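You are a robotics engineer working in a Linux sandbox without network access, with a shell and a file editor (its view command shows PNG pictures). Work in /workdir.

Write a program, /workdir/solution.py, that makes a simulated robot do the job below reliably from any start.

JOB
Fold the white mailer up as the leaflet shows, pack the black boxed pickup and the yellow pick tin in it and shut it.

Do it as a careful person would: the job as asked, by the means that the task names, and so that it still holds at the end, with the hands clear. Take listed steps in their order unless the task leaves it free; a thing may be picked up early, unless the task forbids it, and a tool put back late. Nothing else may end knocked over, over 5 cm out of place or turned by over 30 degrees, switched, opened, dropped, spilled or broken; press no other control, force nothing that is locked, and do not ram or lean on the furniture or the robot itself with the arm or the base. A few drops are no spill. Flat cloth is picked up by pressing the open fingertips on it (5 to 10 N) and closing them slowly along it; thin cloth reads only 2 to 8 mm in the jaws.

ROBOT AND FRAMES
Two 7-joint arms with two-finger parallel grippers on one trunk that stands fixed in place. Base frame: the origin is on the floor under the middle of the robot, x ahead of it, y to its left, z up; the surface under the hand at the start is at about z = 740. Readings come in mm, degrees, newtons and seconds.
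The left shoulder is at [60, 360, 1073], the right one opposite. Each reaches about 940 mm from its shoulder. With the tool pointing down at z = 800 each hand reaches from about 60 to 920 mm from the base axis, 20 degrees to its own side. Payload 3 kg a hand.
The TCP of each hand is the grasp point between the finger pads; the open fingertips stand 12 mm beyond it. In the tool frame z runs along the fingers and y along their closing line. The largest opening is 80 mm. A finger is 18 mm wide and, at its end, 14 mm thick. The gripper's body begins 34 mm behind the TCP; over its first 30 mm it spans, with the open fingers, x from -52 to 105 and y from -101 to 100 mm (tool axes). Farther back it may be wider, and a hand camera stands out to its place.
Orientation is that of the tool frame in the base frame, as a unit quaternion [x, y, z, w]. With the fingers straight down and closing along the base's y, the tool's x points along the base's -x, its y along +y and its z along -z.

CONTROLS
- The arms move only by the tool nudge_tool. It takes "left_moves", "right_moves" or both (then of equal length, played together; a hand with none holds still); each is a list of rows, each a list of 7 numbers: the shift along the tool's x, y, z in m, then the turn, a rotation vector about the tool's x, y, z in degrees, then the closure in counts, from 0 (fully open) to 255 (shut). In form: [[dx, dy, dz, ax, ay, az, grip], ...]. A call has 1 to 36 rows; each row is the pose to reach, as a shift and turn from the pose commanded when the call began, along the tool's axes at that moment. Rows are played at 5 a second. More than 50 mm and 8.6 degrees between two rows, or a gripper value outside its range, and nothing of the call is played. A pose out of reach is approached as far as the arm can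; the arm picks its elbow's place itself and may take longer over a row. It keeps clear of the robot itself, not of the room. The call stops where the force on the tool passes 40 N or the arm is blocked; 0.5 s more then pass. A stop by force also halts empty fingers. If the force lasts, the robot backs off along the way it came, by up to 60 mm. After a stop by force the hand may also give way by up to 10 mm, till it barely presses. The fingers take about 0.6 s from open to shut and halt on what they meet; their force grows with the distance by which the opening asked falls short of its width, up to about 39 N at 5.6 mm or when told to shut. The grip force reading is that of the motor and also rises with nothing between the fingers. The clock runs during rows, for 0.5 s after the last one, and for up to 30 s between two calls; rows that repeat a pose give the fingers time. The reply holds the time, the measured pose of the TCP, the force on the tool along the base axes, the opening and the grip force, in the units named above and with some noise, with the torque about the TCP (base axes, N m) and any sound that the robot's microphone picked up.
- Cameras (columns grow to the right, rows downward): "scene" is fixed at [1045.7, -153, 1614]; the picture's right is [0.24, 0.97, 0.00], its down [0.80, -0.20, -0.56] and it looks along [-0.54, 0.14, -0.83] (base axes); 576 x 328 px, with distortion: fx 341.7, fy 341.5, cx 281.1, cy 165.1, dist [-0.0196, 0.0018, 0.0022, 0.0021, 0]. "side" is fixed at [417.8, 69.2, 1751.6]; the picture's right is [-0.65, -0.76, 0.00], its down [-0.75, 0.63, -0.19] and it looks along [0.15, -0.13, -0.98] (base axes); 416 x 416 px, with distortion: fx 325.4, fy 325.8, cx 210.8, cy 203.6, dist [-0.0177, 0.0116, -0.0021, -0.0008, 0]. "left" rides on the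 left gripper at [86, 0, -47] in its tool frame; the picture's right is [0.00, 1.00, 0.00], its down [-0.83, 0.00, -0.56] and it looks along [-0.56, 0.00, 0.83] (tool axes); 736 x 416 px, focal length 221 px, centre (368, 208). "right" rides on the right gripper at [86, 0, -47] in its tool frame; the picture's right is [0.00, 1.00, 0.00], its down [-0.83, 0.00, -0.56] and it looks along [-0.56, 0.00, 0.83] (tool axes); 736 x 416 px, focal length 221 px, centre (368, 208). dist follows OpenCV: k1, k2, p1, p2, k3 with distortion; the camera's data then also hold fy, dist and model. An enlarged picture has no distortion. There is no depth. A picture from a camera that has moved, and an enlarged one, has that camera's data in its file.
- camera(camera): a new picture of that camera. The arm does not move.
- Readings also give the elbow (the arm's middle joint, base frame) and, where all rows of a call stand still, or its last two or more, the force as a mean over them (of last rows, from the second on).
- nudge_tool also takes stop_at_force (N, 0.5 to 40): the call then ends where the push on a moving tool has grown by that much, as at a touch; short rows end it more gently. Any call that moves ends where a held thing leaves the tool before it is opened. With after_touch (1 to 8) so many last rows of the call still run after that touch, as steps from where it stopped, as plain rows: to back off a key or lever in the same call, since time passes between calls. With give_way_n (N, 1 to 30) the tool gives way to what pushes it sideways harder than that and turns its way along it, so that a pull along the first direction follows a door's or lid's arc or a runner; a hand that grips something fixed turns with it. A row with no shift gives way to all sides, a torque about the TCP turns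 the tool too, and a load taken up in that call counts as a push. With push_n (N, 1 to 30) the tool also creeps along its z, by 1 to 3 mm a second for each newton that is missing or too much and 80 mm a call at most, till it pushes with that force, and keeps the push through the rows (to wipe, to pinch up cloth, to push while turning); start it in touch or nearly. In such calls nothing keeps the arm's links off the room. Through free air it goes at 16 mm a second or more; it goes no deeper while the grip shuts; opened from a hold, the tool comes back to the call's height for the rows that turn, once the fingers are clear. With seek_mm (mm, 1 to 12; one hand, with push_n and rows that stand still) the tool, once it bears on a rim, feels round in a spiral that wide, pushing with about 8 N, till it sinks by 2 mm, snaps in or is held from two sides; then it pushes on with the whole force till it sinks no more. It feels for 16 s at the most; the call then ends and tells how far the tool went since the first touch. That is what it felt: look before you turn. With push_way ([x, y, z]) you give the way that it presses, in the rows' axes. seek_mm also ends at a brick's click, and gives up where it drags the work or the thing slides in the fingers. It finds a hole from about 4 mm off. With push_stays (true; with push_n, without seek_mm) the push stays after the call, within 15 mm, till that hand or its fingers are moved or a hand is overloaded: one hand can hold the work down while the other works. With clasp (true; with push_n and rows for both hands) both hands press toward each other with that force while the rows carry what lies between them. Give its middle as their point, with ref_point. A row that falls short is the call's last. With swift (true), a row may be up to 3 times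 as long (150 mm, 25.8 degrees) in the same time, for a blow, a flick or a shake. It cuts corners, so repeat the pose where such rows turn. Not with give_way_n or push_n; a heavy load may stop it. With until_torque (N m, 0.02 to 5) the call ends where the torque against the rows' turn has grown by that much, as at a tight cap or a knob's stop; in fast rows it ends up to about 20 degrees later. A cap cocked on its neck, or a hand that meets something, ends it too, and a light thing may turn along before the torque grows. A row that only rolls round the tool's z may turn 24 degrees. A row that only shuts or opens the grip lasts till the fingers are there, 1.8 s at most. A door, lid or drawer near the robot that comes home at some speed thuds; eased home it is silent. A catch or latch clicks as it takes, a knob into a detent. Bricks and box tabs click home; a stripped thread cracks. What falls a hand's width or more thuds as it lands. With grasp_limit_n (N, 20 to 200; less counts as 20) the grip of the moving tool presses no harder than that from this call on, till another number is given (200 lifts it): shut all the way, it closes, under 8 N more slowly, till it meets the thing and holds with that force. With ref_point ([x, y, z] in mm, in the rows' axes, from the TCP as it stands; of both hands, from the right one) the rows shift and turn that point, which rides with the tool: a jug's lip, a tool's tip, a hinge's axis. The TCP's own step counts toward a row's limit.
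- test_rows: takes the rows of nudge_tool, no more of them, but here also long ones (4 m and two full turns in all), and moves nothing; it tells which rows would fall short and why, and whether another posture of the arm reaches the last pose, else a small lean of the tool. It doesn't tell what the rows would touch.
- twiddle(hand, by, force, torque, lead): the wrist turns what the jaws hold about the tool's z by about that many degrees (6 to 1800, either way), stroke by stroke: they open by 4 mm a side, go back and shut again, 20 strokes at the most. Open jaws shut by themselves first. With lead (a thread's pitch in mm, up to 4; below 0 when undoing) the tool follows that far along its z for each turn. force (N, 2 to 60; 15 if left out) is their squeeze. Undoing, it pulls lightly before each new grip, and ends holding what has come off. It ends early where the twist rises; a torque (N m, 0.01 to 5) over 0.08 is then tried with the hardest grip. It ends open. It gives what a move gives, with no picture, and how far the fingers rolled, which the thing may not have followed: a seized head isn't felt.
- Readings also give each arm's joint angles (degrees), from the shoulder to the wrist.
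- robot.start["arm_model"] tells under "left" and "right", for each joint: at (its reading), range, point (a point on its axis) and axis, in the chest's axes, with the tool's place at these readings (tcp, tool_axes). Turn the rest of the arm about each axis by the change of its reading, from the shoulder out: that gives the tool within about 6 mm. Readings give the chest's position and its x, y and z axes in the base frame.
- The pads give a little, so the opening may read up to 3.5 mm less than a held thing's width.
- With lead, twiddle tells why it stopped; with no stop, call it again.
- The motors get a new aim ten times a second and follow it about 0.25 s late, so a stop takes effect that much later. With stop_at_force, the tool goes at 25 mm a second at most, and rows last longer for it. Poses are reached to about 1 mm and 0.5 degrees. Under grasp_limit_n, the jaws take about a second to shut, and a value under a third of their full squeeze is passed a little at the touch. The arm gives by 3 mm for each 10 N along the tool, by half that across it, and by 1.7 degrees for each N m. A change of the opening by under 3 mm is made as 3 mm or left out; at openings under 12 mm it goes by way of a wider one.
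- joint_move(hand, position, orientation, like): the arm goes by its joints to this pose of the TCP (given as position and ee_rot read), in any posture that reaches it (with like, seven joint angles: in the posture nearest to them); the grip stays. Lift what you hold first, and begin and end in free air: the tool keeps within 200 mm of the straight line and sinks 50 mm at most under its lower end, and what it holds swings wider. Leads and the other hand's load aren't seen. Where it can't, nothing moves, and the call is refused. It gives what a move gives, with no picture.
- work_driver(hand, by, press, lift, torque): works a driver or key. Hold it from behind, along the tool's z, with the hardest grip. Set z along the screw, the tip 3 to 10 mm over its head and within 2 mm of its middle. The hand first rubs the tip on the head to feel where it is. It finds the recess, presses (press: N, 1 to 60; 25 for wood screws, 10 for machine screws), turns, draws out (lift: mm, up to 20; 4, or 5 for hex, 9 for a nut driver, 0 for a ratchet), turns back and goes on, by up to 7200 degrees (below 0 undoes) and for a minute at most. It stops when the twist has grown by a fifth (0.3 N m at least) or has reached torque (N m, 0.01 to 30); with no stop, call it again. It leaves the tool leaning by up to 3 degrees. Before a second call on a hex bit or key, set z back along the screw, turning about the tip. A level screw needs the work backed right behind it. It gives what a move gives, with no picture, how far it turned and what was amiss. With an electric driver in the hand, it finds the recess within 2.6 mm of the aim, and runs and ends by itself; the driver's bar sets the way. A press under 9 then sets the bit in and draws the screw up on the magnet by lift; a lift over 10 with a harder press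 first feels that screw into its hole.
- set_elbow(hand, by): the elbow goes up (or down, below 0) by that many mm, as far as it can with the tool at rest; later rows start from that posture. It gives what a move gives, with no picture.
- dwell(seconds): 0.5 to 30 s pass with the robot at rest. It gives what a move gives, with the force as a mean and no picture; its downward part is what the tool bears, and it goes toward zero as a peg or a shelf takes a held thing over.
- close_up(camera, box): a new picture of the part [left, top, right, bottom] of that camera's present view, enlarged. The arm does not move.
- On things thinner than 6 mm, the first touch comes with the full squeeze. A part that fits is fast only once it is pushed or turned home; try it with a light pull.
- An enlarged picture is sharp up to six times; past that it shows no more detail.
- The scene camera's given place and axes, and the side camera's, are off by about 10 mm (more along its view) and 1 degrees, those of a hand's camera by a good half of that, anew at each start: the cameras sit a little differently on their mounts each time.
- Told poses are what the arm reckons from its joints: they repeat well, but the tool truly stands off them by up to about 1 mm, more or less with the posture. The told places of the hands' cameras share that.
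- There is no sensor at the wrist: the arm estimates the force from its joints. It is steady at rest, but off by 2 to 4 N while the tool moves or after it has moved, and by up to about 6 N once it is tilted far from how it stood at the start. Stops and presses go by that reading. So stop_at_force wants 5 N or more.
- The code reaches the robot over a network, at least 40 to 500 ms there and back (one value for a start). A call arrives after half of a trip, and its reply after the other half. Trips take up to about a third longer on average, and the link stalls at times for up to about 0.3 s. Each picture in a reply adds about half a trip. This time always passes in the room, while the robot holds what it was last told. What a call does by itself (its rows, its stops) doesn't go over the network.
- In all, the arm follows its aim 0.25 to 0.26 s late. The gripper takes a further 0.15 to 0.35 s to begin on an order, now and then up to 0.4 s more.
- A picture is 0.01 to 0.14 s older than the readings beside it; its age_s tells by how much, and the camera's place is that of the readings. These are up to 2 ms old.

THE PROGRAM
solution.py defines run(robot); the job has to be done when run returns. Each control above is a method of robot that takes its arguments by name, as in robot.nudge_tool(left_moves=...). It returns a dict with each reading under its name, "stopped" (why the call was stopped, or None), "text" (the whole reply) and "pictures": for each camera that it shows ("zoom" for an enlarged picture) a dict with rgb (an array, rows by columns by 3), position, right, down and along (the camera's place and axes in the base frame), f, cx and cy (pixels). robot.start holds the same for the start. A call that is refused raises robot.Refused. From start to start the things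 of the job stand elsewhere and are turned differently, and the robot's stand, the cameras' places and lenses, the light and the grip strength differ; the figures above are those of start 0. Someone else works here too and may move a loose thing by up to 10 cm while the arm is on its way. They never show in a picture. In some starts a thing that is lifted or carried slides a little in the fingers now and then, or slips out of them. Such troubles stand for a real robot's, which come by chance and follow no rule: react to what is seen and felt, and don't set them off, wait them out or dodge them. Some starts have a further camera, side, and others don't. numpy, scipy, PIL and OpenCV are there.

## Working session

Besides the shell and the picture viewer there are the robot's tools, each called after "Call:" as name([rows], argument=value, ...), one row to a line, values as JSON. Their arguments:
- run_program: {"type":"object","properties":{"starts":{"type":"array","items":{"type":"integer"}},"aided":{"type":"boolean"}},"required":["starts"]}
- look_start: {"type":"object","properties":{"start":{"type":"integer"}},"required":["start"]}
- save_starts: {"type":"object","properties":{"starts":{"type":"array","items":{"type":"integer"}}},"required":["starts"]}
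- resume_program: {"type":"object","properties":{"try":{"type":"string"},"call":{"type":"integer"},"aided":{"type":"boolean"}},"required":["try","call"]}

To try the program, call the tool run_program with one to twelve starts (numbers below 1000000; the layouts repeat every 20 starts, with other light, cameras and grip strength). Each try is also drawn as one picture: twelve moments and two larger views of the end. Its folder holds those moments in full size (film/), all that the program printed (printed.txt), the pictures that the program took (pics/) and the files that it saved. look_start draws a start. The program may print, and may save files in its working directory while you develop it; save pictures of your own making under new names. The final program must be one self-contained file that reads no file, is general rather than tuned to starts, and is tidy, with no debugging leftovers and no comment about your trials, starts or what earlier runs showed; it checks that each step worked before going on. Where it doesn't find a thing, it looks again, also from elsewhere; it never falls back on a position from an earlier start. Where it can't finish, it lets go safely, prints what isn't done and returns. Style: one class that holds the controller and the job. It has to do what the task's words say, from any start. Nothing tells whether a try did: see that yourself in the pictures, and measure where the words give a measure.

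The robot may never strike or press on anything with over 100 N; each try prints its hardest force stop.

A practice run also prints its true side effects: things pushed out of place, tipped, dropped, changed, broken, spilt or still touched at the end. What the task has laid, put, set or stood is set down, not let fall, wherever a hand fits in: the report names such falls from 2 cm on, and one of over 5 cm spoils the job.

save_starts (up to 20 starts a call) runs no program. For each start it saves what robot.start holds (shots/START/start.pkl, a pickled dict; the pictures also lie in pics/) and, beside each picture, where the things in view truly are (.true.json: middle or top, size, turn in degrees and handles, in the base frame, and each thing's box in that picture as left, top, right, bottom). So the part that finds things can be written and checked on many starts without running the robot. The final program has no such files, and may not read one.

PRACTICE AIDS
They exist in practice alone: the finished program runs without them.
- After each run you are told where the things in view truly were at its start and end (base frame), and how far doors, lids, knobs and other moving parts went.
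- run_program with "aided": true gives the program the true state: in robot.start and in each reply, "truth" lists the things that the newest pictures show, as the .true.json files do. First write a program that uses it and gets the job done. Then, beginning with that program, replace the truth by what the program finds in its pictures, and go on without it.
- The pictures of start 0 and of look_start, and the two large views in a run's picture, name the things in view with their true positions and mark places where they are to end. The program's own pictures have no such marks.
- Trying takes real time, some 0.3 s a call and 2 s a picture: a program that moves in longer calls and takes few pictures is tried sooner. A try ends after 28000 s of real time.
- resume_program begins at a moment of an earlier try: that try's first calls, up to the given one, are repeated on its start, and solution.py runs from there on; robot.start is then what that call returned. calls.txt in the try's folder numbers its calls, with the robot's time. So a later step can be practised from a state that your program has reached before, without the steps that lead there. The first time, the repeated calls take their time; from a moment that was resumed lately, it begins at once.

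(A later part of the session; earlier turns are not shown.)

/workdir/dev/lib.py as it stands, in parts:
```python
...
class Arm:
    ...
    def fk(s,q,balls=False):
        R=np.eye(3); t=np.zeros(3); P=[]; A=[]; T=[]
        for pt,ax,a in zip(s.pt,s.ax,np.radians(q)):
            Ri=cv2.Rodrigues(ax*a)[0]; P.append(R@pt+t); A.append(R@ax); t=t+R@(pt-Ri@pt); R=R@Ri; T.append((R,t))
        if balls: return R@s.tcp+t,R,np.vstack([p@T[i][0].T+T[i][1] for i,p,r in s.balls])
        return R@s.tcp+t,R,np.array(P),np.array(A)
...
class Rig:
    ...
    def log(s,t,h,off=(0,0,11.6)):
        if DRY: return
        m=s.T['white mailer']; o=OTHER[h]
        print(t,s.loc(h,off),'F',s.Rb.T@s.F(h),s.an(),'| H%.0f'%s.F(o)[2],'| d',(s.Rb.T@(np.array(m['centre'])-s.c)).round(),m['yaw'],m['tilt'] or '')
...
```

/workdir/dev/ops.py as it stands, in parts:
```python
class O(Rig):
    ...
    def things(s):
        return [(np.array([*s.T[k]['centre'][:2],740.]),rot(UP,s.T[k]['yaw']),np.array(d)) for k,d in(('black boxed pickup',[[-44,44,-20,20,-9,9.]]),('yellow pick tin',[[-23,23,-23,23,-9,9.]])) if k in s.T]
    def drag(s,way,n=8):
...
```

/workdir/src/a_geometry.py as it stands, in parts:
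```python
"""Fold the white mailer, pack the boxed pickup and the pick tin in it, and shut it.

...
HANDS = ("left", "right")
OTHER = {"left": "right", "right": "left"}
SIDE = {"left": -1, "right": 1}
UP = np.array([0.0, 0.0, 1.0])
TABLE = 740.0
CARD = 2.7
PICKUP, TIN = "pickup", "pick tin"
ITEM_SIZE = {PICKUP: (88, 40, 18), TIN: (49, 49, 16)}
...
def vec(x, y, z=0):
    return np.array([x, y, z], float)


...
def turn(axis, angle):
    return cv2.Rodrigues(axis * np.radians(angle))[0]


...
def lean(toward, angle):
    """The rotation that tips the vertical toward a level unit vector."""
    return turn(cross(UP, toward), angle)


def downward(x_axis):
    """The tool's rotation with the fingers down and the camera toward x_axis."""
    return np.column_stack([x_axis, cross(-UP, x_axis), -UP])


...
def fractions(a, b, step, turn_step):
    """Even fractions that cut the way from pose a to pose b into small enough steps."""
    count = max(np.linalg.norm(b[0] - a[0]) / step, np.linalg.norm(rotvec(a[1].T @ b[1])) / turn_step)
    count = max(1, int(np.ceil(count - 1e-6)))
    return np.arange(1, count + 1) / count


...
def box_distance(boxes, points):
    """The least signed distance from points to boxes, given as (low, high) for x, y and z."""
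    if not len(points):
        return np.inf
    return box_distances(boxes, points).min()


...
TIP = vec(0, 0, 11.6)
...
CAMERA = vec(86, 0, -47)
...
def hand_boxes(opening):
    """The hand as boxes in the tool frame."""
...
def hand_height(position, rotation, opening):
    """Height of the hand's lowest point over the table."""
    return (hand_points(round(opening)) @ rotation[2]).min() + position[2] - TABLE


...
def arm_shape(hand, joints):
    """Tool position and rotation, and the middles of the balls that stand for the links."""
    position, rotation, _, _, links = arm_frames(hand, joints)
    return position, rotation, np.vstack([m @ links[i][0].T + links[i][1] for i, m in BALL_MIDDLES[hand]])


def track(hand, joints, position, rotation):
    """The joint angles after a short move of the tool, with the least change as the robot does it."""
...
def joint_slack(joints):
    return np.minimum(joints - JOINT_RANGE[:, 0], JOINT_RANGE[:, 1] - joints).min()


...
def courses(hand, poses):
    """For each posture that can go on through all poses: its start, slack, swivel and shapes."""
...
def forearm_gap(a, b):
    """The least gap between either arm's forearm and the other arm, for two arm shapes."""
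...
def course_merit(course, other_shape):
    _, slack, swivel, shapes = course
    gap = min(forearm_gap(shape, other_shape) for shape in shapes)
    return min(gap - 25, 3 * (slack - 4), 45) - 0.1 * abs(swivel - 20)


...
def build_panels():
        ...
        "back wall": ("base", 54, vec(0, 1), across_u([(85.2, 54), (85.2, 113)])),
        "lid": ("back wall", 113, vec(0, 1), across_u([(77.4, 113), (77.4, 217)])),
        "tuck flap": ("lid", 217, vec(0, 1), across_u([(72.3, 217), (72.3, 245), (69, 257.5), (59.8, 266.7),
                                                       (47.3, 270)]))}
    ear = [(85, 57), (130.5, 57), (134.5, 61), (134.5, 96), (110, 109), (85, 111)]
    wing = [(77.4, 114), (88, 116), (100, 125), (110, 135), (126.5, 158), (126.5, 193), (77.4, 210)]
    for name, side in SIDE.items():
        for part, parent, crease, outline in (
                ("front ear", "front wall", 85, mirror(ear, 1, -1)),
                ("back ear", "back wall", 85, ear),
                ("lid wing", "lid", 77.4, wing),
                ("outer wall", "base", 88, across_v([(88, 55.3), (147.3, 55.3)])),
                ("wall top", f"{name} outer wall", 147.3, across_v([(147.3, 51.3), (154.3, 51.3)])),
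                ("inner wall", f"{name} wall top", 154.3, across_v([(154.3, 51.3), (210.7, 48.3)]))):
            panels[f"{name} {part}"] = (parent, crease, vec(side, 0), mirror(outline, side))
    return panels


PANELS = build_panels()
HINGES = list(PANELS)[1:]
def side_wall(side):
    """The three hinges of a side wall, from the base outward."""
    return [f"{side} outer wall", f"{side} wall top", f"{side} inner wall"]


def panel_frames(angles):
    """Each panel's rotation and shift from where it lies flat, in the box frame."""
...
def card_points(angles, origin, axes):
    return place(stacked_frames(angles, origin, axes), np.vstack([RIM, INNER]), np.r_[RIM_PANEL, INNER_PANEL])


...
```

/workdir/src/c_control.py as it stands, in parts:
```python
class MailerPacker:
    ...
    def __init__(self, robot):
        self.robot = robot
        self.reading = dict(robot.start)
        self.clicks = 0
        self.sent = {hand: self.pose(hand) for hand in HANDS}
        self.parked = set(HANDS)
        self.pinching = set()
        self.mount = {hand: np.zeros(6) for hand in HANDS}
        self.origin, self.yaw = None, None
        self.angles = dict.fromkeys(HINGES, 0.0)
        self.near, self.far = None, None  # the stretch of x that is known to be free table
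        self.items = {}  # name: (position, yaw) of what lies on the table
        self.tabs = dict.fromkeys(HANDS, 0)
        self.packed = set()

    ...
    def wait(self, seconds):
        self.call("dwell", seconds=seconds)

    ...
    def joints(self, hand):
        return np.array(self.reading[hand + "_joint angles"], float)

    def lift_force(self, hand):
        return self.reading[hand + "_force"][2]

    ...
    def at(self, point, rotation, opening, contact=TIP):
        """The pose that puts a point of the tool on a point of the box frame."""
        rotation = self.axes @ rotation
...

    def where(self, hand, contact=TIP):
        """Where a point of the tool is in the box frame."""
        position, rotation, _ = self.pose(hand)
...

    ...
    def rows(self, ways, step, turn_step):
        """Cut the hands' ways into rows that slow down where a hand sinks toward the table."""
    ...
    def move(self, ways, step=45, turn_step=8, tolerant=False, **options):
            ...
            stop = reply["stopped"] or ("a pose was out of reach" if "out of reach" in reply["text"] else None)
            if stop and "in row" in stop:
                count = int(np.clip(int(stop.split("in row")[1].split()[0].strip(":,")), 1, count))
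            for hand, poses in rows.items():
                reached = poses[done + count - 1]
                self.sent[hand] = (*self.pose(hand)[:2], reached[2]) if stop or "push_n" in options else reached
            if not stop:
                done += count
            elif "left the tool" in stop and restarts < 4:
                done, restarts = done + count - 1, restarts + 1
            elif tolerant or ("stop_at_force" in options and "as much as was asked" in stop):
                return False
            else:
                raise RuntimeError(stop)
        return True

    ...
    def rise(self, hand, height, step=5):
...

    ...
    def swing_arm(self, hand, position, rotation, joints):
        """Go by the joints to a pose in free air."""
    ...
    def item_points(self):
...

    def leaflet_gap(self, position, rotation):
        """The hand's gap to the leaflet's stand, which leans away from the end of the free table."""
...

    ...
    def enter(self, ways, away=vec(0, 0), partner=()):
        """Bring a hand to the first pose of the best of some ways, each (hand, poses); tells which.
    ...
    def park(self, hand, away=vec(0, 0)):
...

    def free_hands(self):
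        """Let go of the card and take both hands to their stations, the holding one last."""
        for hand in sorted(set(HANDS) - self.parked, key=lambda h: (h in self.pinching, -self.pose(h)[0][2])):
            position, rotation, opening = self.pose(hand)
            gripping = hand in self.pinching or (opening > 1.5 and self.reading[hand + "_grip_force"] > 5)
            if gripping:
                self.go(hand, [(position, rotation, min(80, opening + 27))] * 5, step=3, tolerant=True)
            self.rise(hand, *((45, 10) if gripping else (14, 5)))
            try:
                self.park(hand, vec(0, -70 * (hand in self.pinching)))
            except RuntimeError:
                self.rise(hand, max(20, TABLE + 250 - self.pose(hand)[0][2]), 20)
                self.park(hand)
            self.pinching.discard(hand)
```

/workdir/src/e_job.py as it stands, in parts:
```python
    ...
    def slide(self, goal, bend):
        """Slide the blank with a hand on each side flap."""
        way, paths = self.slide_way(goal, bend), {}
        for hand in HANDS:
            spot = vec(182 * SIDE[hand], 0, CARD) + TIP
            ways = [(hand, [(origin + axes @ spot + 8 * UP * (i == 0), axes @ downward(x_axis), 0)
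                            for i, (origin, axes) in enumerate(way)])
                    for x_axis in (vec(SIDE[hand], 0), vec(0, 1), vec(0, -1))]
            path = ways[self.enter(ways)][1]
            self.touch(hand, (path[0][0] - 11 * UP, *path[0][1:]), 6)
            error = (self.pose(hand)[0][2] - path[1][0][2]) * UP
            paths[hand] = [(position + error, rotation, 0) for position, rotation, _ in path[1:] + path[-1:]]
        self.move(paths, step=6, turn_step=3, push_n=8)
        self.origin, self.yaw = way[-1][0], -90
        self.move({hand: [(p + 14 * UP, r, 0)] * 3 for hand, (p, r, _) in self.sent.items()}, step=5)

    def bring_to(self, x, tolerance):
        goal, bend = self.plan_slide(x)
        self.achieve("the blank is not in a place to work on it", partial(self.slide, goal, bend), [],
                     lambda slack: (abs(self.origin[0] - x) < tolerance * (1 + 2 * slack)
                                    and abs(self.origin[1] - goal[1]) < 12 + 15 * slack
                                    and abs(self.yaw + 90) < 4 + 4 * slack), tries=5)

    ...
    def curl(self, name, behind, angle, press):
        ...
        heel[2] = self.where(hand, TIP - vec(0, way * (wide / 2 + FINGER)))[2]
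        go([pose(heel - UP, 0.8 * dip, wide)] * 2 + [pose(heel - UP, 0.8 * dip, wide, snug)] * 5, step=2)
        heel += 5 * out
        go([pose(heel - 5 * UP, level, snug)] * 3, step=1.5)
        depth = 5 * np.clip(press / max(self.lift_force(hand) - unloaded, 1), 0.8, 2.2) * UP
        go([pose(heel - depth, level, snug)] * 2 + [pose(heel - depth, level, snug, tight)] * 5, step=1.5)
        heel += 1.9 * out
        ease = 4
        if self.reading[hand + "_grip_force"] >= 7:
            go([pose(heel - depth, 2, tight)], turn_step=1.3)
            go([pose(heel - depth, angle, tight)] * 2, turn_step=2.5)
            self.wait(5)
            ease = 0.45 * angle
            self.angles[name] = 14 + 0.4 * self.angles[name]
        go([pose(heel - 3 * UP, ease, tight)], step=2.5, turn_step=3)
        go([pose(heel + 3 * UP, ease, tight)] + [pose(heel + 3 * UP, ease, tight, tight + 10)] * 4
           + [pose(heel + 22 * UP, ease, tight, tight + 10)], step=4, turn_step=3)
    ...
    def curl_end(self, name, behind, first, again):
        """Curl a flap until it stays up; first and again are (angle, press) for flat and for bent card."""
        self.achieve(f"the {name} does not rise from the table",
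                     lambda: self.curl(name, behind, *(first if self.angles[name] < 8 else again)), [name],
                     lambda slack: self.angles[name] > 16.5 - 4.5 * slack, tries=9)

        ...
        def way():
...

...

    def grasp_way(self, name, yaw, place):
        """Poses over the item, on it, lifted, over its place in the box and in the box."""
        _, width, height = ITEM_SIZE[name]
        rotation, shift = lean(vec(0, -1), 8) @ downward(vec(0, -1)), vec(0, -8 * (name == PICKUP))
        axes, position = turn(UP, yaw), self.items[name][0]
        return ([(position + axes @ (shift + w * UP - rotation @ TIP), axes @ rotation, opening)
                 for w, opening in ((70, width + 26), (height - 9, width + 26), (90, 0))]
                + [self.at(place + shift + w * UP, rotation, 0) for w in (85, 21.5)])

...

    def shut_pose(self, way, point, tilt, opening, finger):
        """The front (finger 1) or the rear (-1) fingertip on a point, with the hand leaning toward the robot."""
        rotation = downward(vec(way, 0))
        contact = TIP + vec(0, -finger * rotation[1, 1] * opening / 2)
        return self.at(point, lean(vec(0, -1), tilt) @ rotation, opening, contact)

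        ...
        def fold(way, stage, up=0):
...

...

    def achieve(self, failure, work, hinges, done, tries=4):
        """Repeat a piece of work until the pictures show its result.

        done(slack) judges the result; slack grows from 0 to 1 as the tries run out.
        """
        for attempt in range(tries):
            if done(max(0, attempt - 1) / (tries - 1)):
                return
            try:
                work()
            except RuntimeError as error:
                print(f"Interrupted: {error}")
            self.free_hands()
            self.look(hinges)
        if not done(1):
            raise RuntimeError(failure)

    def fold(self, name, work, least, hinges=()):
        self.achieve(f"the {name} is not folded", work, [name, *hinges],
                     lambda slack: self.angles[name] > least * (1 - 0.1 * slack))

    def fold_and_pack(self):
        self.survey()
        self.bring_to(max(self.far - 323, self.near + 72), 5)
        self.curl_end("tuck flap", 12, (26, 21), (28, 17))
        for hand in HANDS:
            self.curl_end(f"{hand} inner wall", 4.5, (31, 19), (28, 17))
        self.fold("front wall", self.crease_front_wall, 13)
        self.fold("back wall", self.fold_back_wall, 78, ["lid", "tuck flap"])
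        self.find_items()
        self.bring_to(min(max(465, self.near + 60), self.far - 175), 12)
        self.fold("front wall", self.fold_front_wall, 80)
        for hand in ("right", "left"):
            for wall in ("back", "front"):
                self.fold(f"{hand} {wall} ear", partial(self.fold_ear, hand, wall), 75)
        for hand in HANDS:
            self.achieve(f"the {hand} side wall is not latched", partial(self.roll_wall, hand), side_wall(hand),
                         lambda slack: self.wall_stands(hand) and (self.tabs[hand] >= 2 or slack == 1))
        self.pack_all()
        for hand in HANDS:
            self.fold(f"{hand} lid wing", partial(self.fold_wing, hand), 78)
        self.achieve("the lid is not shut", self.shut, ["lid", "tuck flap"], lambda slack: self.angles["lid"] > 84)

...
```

```bash
cd /workdir; python3 - <<'E'
s=open('src/e_job.py').read()
i=s.index("    def grasp_way(self"); j=s.index("    def shut_pose(self")
s=s[:i]+'''    def grasp_ways(self, name, place):
        """For each way to grip an item: poses over it, on it, lifted, over its place and in the box."""
        (position, yaw), (_, width, height) = self.items[name], ITEM_SIZE[name]
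        rotation, shift = lean(vec(0, -1), 8) @ downward(vec(0, -1)), vec(0, -8 * (name == PICKUP))
        ways = []
        for heading in ([yaw - 90, yaw + 90] if name == PICKUP else [-90, -135, -45, -180, 0]):
            axes = turn(UP, heading)
            ways.append([(position + axes @ (shift + w * UP - rotation @ TIP), axes @ rotation, opening)
                         for w, opening in ((70, width + 26), (height - 9, width + 26), (90, 0))]
                        + [self.at(place + shift + w * UP, rotation, 0) for w in (85, 21.5)])
        return ways

    def pack(self, name, place):
        """Take an item by its upper half and lower it into the box as far as the hand fits."""
        if name not in self.items:
            raise RuntimeError(f"the {name} is not to be seen")
        hand = "left" if self.items[name][0][1] > self.origin[1] else "right"
        ways = self.grasp_ways(name, place)
        hover = ways[self.enter([(hand, way) for way in ways])][0]
        self.locate_items([self.view(hand)], [name])
        ways = self.grasp_ways(name, place) if name in self.items else []
        ways = [way for way in ways if len(fractions(hover, way[0], 25, 20)) == 1]
        if not ways:
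            raise RuntimeError(f"the {name} has moved")
        hover, grasp, lifted, above, inside = ways[0]
        self.go(hand, [hover, grasp, grasp], step=10)
        self.go(hand, [(*grasp[:2], 0)] * 8, grasp_limit_n=20)
        self.items.pop(name)
        self.carrying.add(hand)
        front, beside = (above[0] + self.axes @ vec(u, -55, 5) for u in (0, 240 * SIDE[hand] - place[0]))
        for poses in ([], [lifted], [(beside, *above[1:])], [(front, *above[1:]), above]):
            self.go(hand, poses or [self.sent[hand]], step=25)
            if not -5 < self.reading[hand + "_width"] - ITEM_SIZE[name][1] < 4:
                raise RuntimeError(f"the {name} is not held well")
        self.go(hand, [inside], step=4, stop_at_force=9)
        self.release(hand)
        self.go(hand, [(position, above[1], self.sent[hand][2]) for position in (above[0], front)], step=15)
        self.park(hand)

    def check_packing(self):
        self.look()
        self.look_inside()
        if len(self.packed) < len(ITEM_SIZE):
            self.find_items()

'''+s[j:]
s=s.replace('''        self.pack_all()
''','''        self.find_items()
        for name, place in ((TIN, vec(24, -3)), (PICKUP, vec(-28, 3))):
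            self.achieve(f"the {name} is not in the box", partial(self.pack, name, place), self.check_packing,
                         lambda slack: name in self.packed, tries=6)
''')
s=s.replace("def achieve(self, failure, work, hinges, done, tries=4):","def achieve(self, failure, work, check, done, tries=4):").replace("            self.look(hinges)\n","            check()\n")
s=s.replace("partial(self.slide, goal, bend), [],","partial(self.slide, goal, bend), self.look,")
s=s.replace("else again)), [name],\n                     lambda","else again)),\n                     partial(self.look, name), lambda")
s=s.replace("def fold(self, name, work, least, hinges=()):","def fold(self, name, work, least, *hinges):").replace("work, [name, *hinges],","work, partial(self.look, name, *hinges),").replace('78, ["lid", "tuck flap"])','78, "lid", "tuck flap")')
s=s.replace("partial(self.roll_wall, hand), side_wall(hand),\n","partial(self.roll_wall, hand),\n                         partial(self.look, *side_wall(hand)),\n")
s=s.replace('self.shut, ["lid", "tuck flap"], lambda slack','self.shut, partial(self.look, "lid", "tuck flap"),\n                     lambda slack')
open('src/e_job.py','w').write(s)
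s=open('src/c_control.py').read()
s=s.replace("        self.pinching = set()\n","        self.pinching = set()\n        self.carrying = set()\n")
i=s.index("    def free_hands(self):")
s=s[:i]+'''    def release(self, hand):
        """Open the jaws a little from what they carry."""
        position, rotation, opening = self.pose(hand)
        self.go(hand, [(position, rotation, min(80, opening + 8))] * 5, grasp_limit_n=200, tolerant=True)
        self.carrying.discard(hand)

    def free_hands(self):
        """Let go of whatever is held and take both hands to their stations, the holding one last."""
        for hand in sorted(set(HANDS) - self.parked, key=lambda h: (h in self.pinching, -self.pose(h)[0][2])):
            position, rotation, opening = self.pose(hand)
            gripping = opening > 1.5 and self.reading[hand + "_grip_force"] > 5
            if hand in self.carrying:
                if gripping:
                    lowest = position - (hand_height(position, rotation, opening) - 8) * UP
                    self.go(hand, [(lowest, rotation, 0)], step=2.5, stop_at_force=6, tolerant=True)
                self.release(hand)
                self.rise(hand, 30)
            elif hand in self.pinching:
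                self.go(hand, [(position, rotation, 30)] * 5, tolerant=True)
                self.rise(hand, 45, 10)
            elif gripping:
                self.go(hand, [(position + 4 * UP, rotation, min(80, opening + 12))] * 5, step=3, tolerant=True)
                self.rise(hand, 20)
            else:
                self.rise(hand, 14)
            try:
                self.park(hand, vec(0, -70 * (hand in self.pinching)))
            except RuntimeError:
                self.rise(hand, max(20, TABLE + 250 - self.pose(hand)[0][2]), 20)
                self.park(hand)
            self.pinching.discard(hand)

'''
open('src/c_control.py','w').write(s)
E
cat > src/d_look.py <<'E'
    # ------------------------------------------------------------ looking

    def lookout(self, hand, camera, away, tilt):
        """Put a hand's camera on a point, looking down and back against the level direction `away`."""
        rotation = lean(away, tilt) @ downward(away)
        pose = (camera - rotation @ CAMERA, rotation)
        if len(fractions(self.sent[hand], pose, 12, 3)) == 1:
            return
        other = arm_shape(OTHER[hand], self.joints(OTHER[hand]))
        options = courses(hand, [pose])
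        if not options:
            raise RuntimeError(f"the {hand} camera does not get to its place")
        self.swing_arm(hand, *pose, max(options, key=lambda course: course_merit(course, other))[0])
        self.wait(0.5)

    def view(self, hand, points=None):
        """A picture of a hand's camera; with points, enlarged to the part that holds them."""
        position, rotation, _ = self.pose(hand)
        if points is None:
            picture = self.call("camera", camera=hand)["pictures"][hand]
        else:
            whole = self.robot.start["pictures"][hand]
            camera = {"position": position + rotation @ CAMERA, "axes": CAMERA_AXES @ rotation.T,
                      "f": whole["f"], "centre": np.array([whole["cx"], whole["cy"]])}
            pixels = project(camera, points)
            box = np.clip([pixels.min(0) - 20, pixels.max(0) + 20], 0, whole["rgb"].shape[1::-1])
            picture = self.call("close_up", camera=hand, box=box.astype(int).ravel().tolist())["pictures"]["zoom"]
        return make_view(picture, hand, rotation)

    def overview(self, x, y=0, height=370):
        """Pictures of the whole table from the robot's side."""
        for hand in sorted(HANDS, key=lambda h: -SIDE[h] * self.sent[h][0][1]):
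            self.lookout(hand, vec(x, y - 260 * SIDE[hand], TABLE + height), vec(-1, 0), 0)
        return [self.view(hand) for hand in HANDS]

    def side_views(self, hinges=(), shift=0, height=340):
        """Pictures of the mailer from its left and its right, with room for these hinges to be open."""
        points = np.vstack([card_points(angles, self.origin, self.axes)
                            for angles in (self.angles, {**self.angles, **dict.fromkeys(hinges, 0)})])
        middle = vec(self.origin[0] + 30 + shift, self.origin[1], TABLE + height)
        for hand in HANDS:
            self.lookout(hand, middle + vec(0, -300 * SIDE[hand]), vec(0, -SIDE[hand]), 15)
        return [self.view(hand, points) for hand in HANDS]

    def survey(self):
        """Find the blank and the items, and learn from the blank how the cameras sit on their mounts."""
        for x, y, height in ((275, 0, 370), (275, 0, 430), (380, -60, 400), (230, 60, 400)):
            views = self.overview(x, y, height)
            if self.search(views, vec(480, 0, TABLE), 380, range(-180, 180, 8)) and self.fit(views):
                if self.fit(views + self.side_views(), calibrate=True):
                    break
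        else:
            raise RuntimeError("the mailer is not to be seen")
        stretch = card_points(self.angles, self.origin, self.axes)[:, 0]
        self.near, self.far = stretch.min(), stretch.max() + 5
        self.locate_items(views, list(ITEM_SIZE))
        if len(self.items) < len(ITEM_SIZE):
            self.find_items()

    def look(self, *hinges):
        """Measure the mailer's place and folds; the named hinges may be far from what is expected."""
        for shift, height in ((0, 340), (-70, 390), (60, 390)):
            if self.fit(self.side_views(hinges, shift, height), hinges):
                return
            whole = [self.view(hand) for hand in HANDS]
            if (self.search(whole, self.origin, 150, self.yaw + np.arange(-48, 49, 8)) and self.fit(whole, hinges)
                    and self.fit(self.side_views(hinges, shift, height), hinges)):
                return
        raise RuntimeError("the mailer is not to be seen as it should be")

    def find_items(self):
        """Look for the items that are still on the table, from further places if need be."""
        wanted = [name for name in ITEM_SIZE if name not in self.packed]
        for shift, y, height in ((40, 0, 370), (150, -70, 400), (-20, 70, 420)):
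            self.locate_items(self.overview(max(self.near + shift, 200), self.origin[1] + y, height), wanted)
            wanted = [name for name in wanted if name not in self.items]
            if not wanted:
                return

    def look_inside(self):
        """See from above which items lie in the box."""
        self.lookout("left", vec(self.origin[0], self.origin[1] + 380, TABLE + 340), vec(0, 1), 0)
        for u in (60, 110):
            self.lookout("right", self.origin + self.axes @ vec(u, -15, 340), self.axes[:, 0], 0)
            self.packed |= self.items_inside(self.view("right", card_points(self.angles, self.origin, self.axes)))
            if self.packed | set(self.items) == set(ITEM_SIZE):
                return

E
cat > src/b_vision.py <<'E'
# ---------------------------------------------------------------- pictures

CAMERA_AXES = np.array([[0, 1, 0], [-0.827, 0, -0.562], [-0.562, 0, 0.827]])


def make_view(picture, hand, tool_axes):
    return {"hand": hand, "rgb": picture["rgb"], "position": np.array(picture["position"], float),
            "axes": np.array([picture[key] for key in ("right", "down", "along")], float), "f": picture["f"],
            "centre": np.array([picture["cx"], picture["cy"]]), "tool": tool_axes}


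def project(view, points):
    rays = (points - view["position"]) @ view["axes"].T
    return view["centre"] - 0.5 + view["f"] * rays[..., :2] / np.maximum(rays[..., 2:], 1)


E
cat > dev/aid.py <<'E'


# ======================= practice layer (not part of the final program)
import pickle, time, builtins
np.set_printoptions(precision=1, suppress=True, linewidth=170)
DRY = False
def print(*a):
    with open('log.txt', 'a') as f: f.write(' '.join(str(x) for x in a) + '\n')
def short(k): return k if k == 'lid' else ''.join(w[0] for w in k.split()).upper()
def brief(A, ref=None): return ' '.join('%s=%.0f' % (short(k), v) for k, v in A.items() if (abs(v - ref.get(k, 0)) > 2.5 if ref else abs(v) > 2.5))
TRUE = {'black boxed pickup': PICKUP, 'yellow pick tin': TIN}
class Dev(MailerPacker):
    use_truth = True
    def __init__(s, robot):
        s.T = {}; s.A = dict.fromkeys(HINGES, 0.); s.piv = {}; s.fresh = set(); s.n = 0; s.shown = {}; s.depth = 0
        super().__init__(robot); s.take(robot.start)
    def take(s, r):
        for t in r.get('truth') or []:
            k = t['name'].replace('white mailer ', ''); s.T[k] = t; s.fresh.add(k)
            if 'now' in t and k in s.A: s.A[k] = t['now']; s.piv[k] = t['pivot']
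    def call(s, control, **kw):
        r = super().call(control, **kw); s.take(r)
        if r.get('stopped') and 'as much as' not in r['stopped'] and 'left the tool' not in r['stopped']: print('  STOP', r['stopped'][:80])
        for l in r['text'].splitlines():
            if 'heard' in l: print('  ' + l[:60])
        return r
    def side_views(s, *a, **k):
        v = super().side_views(*a, **k)
        if not DRY and s.T: s.call('camera', camera='scene')
        return v
    def lookout(s, *a):
        super().lookout(*a); s.piv = {}; s.fresh = set()
    def truth(s):
        t = s.T['white mailer']; c = vec(*t['centre'][:2], TABLE); yaw = t['yaw']; T = panel_frames(s.A); A = [vec(0, 0)]; B = [c]
        for k, p in s.piv.items():
            par, d, e, _ = PANELS[k]
            if 'wing' not in k: A.append(T[par][0] @ (d * e + vec(0, -83.5 * ('front ear' in k) + 83.5 * ('back ear' in k), CARD / 2)) + T[par][1]); B.append(p)
        if len(A) > 5 and t['tilt'] < 2:
            A = np.array(A) @ [1, 1j, 0]; B = np.array(B) @ [1, 1j, 0]; z = np.vdot(A - A.mean(), B - B.mean()); z /= abs(z); o = B.mean() - z * A.mean()
            c = vec(o.real, o.imag, TABLE); yaw = np.degrees(np.angle(z))
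        return c, yaw
    def save(s, kind, views, **more):
        if DRY: return
        s.n += 1; keep = ('hand', 'position', 'axes', 'f', 'centre', 'tool')
        V = [{**{k: v[k] for k in keep}, 'png': cv2.imencode('.png', v['rgb'])[1]} for v in views]
        state = {k: getattr(s, k) for k in ('origin', 'yaw', 'angles', 'mount', 'near', 'far', 'items', 'tabs', 'packed')}
        pickle.dump(dict(kind=kind, views=V, state=state, true=s.T and (*s.truth(), dict(s.A)), T=s.T, fresh=s.fresh, time=s.reading['time'], **more), open('look%03d.pkl' % s.n, 'wb'))
    def search(s, views, *a):
        s.save('search', views, args=a)
        if not s.use_truth: ok = super().search(views, *a); print('  search', ok, s.origin, s.yaw); return ok
        if not DRY or s.origin is None: s.origin, s.yaw = s.truth()
        return True
    def fit(s, views, hinges=(), calibrate=False):
        s.save('fit', views, hinges=hinges, calibrate=calibrate); ok = True; note = ''
        if DRY: return True
        if s.use_truth: s.origin, s.yaw = s.truth(); s.angles.update({k: v for k, v in s.A.items() if k in s.fresh})
        else:
            ok = super().fit(views, hinges, calibrate); note = ' q%.2f' % s.quality + ('' if ok else ' BAD')
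            if s.T:
                c, yaw = s.truth(); note += ' ERR %s %.1f %s' % ((s.origin - c)[:2], s.yaw - yaw, ' '.join('%s:%.0f' % (short(k), s.A[k]) for k in s.A if k in s.fresh and abs(s.A[k] - s.angles[k]) > 4))
        print('  > %.0f,%.0f,%.0f' % (*s.origin[:2], s.yaw), brief(s.angles, s.shown or None) + note); s.shown = {k: v if abs(v - s.shown.get(k, 0)) > 2.5 else s.shown.get(k, 0) for k, v in s.angles.items()}
        return ok
    def true_item(s, k): t = s.T[k]; return vec(*t['centre'][:2], TABLE), t['yaw']
    def locate_items(s, views, names):
        s.save('items', views, names=names)
        if not s.use_truth: super().locate_items(views, names)
        for k, name in TRUE.items():
            if name in names and s.use_truth and k in s.T and np.linalg.norm(s.true_item(k)[0] - s.origin) > 70: s.items[name] = s.true_item(k)
            if name in names and not s.use_truth: print('  item', name, *([s.items[name][0][:2], round(s.items[name][1])] if name in s.items else ['MISSING']), *(s.true_item(k) if k in s.T else ()))
    def items_inside(s, view):
        s.save('inside', [view])
        if DRY: return set(ITEM_SIZE) - set(s.items)
        if not s.use_truth: r = super().items_inside(view); print('  inside', r); return r
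        return {name for k, name in TRUE.items() if np.linalg.norm(s.true_item(k)[0] - s.origin) < 70}
    def route(s, hand, joints, opening, away, reversible=False):
        r = super().route(hand, joints, opening, away, reversible)
        if r[0] > 6 and not reversible: print('  ROUTE', hand, '%.0f' % r[0], s.where(hand))
        return r
    def check_rows(s, rows, pressing):
        super().check_rows(rows, pressing)
        if DRY or False:
            q = {h: s.joints(h) for h in HANDS}; worst = np.array([200., 200, 200, 200])
            for i in range(len(next(iter(rows.values())))):
                for h in rows: q[h] = track(h, q[h], *rows[h][i][:2])
                if i % 3 == 0: worst = np.minimum(worst, [forearm_gap(*[arm_shape(h, q[h]) for h in HANDS]), min(joint_slack(q[h]) for h in rows), min(s.leaflet_gap(*rows[h][i][:2]) for h in rows), min(box_distance(hand_boxes(rows[h][i][2]), (s.item_points() - rows[h][i][0]) @ rows[h][i][1]) for h in rows) + 99 * (s.op == 'pack')])
            if (worst < [25, 3, -3, 3]).any(): print('  TIGHT', s.op, h, 'fore %.0f joint %.0f leaflet %.0f item %.0f' % tuple(worst))
    op = ''
    def latch_wall(s, hand):
        go = s.go
        def told(h, poses, **k):
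            r = go(h, poses, **k)
            if not DRY: print('    latch w%.0f g%.0f F%.0f' % (s.reading[h + '_width'], s.reading[h + '_grip_force'], s.lift_force(h)), s.where(h), *['%.0f' % s.A[n] for n in side_wall(hand) if s.T])
            else: s.clicks = 2
            return r
        s.go = told
        try: super().latch_wall(hand)
        finally: del s.go
def logged(name):
    def f(s, *a):
        s.op = name; print('#%.0f' % s.reading['time'], name, *[x for x in a if isinstance(x, str)], *([a[0][:2]] if name == 'slide' else [])); return getattr(MailerPacker, name)(s, *a)
    setattr(Dev, name, f)
for name in 'slide curl crease_front_wall fold_back_wall fold_front_wall fold_ear roll_wall pack fold_wing shut'.split(): logged(name)
def run(robot):
    b = Dev(robot); b.run(); print('END %.0f s cpu %.0f' % (b.reading['time'], time.process_time()))
E
cat > dev/mk.sh <<'E'
#!/bin/bash
# mk.sh final | truth | see   [extra file]
cd /workdir; cat src/a_geometry.py src/b_vision.py src/c_control.py src/d_look.py src/e_job.py > solution.py
[ "$1" != final ] && cat dev/aid.py >> solution.py
[ "$1" = see ] && echo "Dev.use_truth = False" >> solution.py
[ -n "$2" ] && cat $2 >> solution.py
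python3 -m py_compile solution.py
E
cat > dev/dry.py <<'E'
"fake robot: python3 dev/dry.py [starts]; runs solution.py (mk.sh truth) kinematically"
import sys,os,pickle,json,glob,time,numpy as np
os.chdir('/workdir'); G={}; exec(open('solution.py').read(),G); G['DRY']=True; Rot=G['Rotation']; H=G['HANDS']; fk=G['arm_frames']; track=G['track']
class Fake:
    class Refused(Exception): pass
    def __init__(s,n):
        d=pickle.load(open(f'shots/{n}/start.pkl','rb')); s.q={h:np.array(d[h+'_joint angles']) for h in H}; s.w={h:80 for h in H}; s.g={h:0 for h in H}; s.t=0; s.n=0; s.P=d['pictures']; s.item=0
        s.cmd={h:fk(h,s.q[h])[:2] for h in H}
        s.start={**s.read(),'pictures':s.P,'truth':[t for f in glob.glob(f'shots/{n}/pics/*.true.json') for t in json.load(open(f))['things']]}
    def read(s):
        r={'time':s.t,'stopped':None,'text':'','pictures':{**s.P,'zoom':s.P['left']}}; s.n+=1
        for h in H:
            p,R=fk(h,s.q[h])[:2]; r.update({h+'_position':p,h+'_ee_rot':Rot.from_matrix(R).as_quat(),h+'_force':[0,0,0],h+'_width':max(s.w[h],s.item),h+'_joint angles':s.q[h],h+'_grip_force':s.g[h]})
        return r
    def nudge_tool(s,**kw):
        if 'grasp_limit_n' in kw: s.item=0 if kw['grasp_limit_n']>100 else [s.w[h]-27 for h in H if h+'_moves' in kw][0]
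        for h in H:
            p0,R0=s.cmd[h]; w0=s.w[h]
            for r in kw.get(h+'_moves',[]):
                s.cmd[h]=(p0+R0@np.array(r[:3])*1000,R0@Rot.from_rotvec(r[3:6],degrees=True).as_matrix()); s.q[h]=track(h,s.q[h],*s.cmd[h]); s.w[h]=80*(1-r[6]/255); s.t+=.2
            s.g[h]=10*(3<w0-s.w[h]<5)
            if np.linalg.norm(fk(h,s.q[h])[0]-s.cmd[h][0])>3: G['print']('  UNREACHED',h)
        s.t+=.7; return s.read()
    def joint_move(s,hand,position,orientation,like):
        s.cmd[hand]=(np.array(position),Rot.from_quat(orientation).as_matrix()); s.q[hand]=track(hand,np.array(like),*s.cmd[hand]); s.t+=3; return s.read()
    def dwell(s,seconds): s.t+=seconds; return s.read()
    def camera(s,**k): return s.read()
    close_up=camera
for n in map(int,sys.argv[1:] or range(20)):
    out=[]; G['print']=lambda *a:out.append(' '.join(str(x) for x in a)); f=Fake(n); t=time.process_time()
    G['run'](f)
    if 'ALL' not in os.environ: out=[x.strip() for x in out if x[0]!='#' and x[:3]!='END' or 'slide' in x]
    print(n,'t=%.0f calls=%d cpu=%.0f'%(f.t,f.n,time.process_time()-t),*['\n   '+x[:130] for x in out[:int(os.environ.get('N',10))]],flush=True)
E
sh dev/mk.sh truth; ALL=1 N=60 python3 dev/dry.py 6
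```

```text
6 t=1167 calls=476 cpu=19 
   #14 slide [398.8 -20. ] 
   #61 curl tuck flap 
     TIGHT curl right fore 200 joint 43 leaflet -6 item 200 
     TIGHT curl right fore 200 joint 43 leaflet -4 item 200 
   #99 curl tuck flap 
     TIGHT curl right fore 200 joint 43 leaflet -6 item 200 
     TIGHT curl right fore 200 joint 43 leaflet -3 item 200 
   #138 curl left inner wall 
   #175 curl left inner wall 
   #213 curl right inner wall 
   #250 curl right inner wall 
   #288 crease_front_wall 
   #346 fold_back_wall 
   #435 slide [465. -20.] 
   #478 fold_front_wall 
   #535 fold_ear right back 
   #584 fold_ear right front 
   #637 fold_ear left back 
   #686 fold_ear left front 
   #739 roll_wall left 
   #817 roll_wall right 
   #902 pack pick tin 
   #953 pack pickup 
   #997 fold_wing left 
   #1049 fold_wing right 
   #1101 shut 
   END 1167 s cpu 19
```

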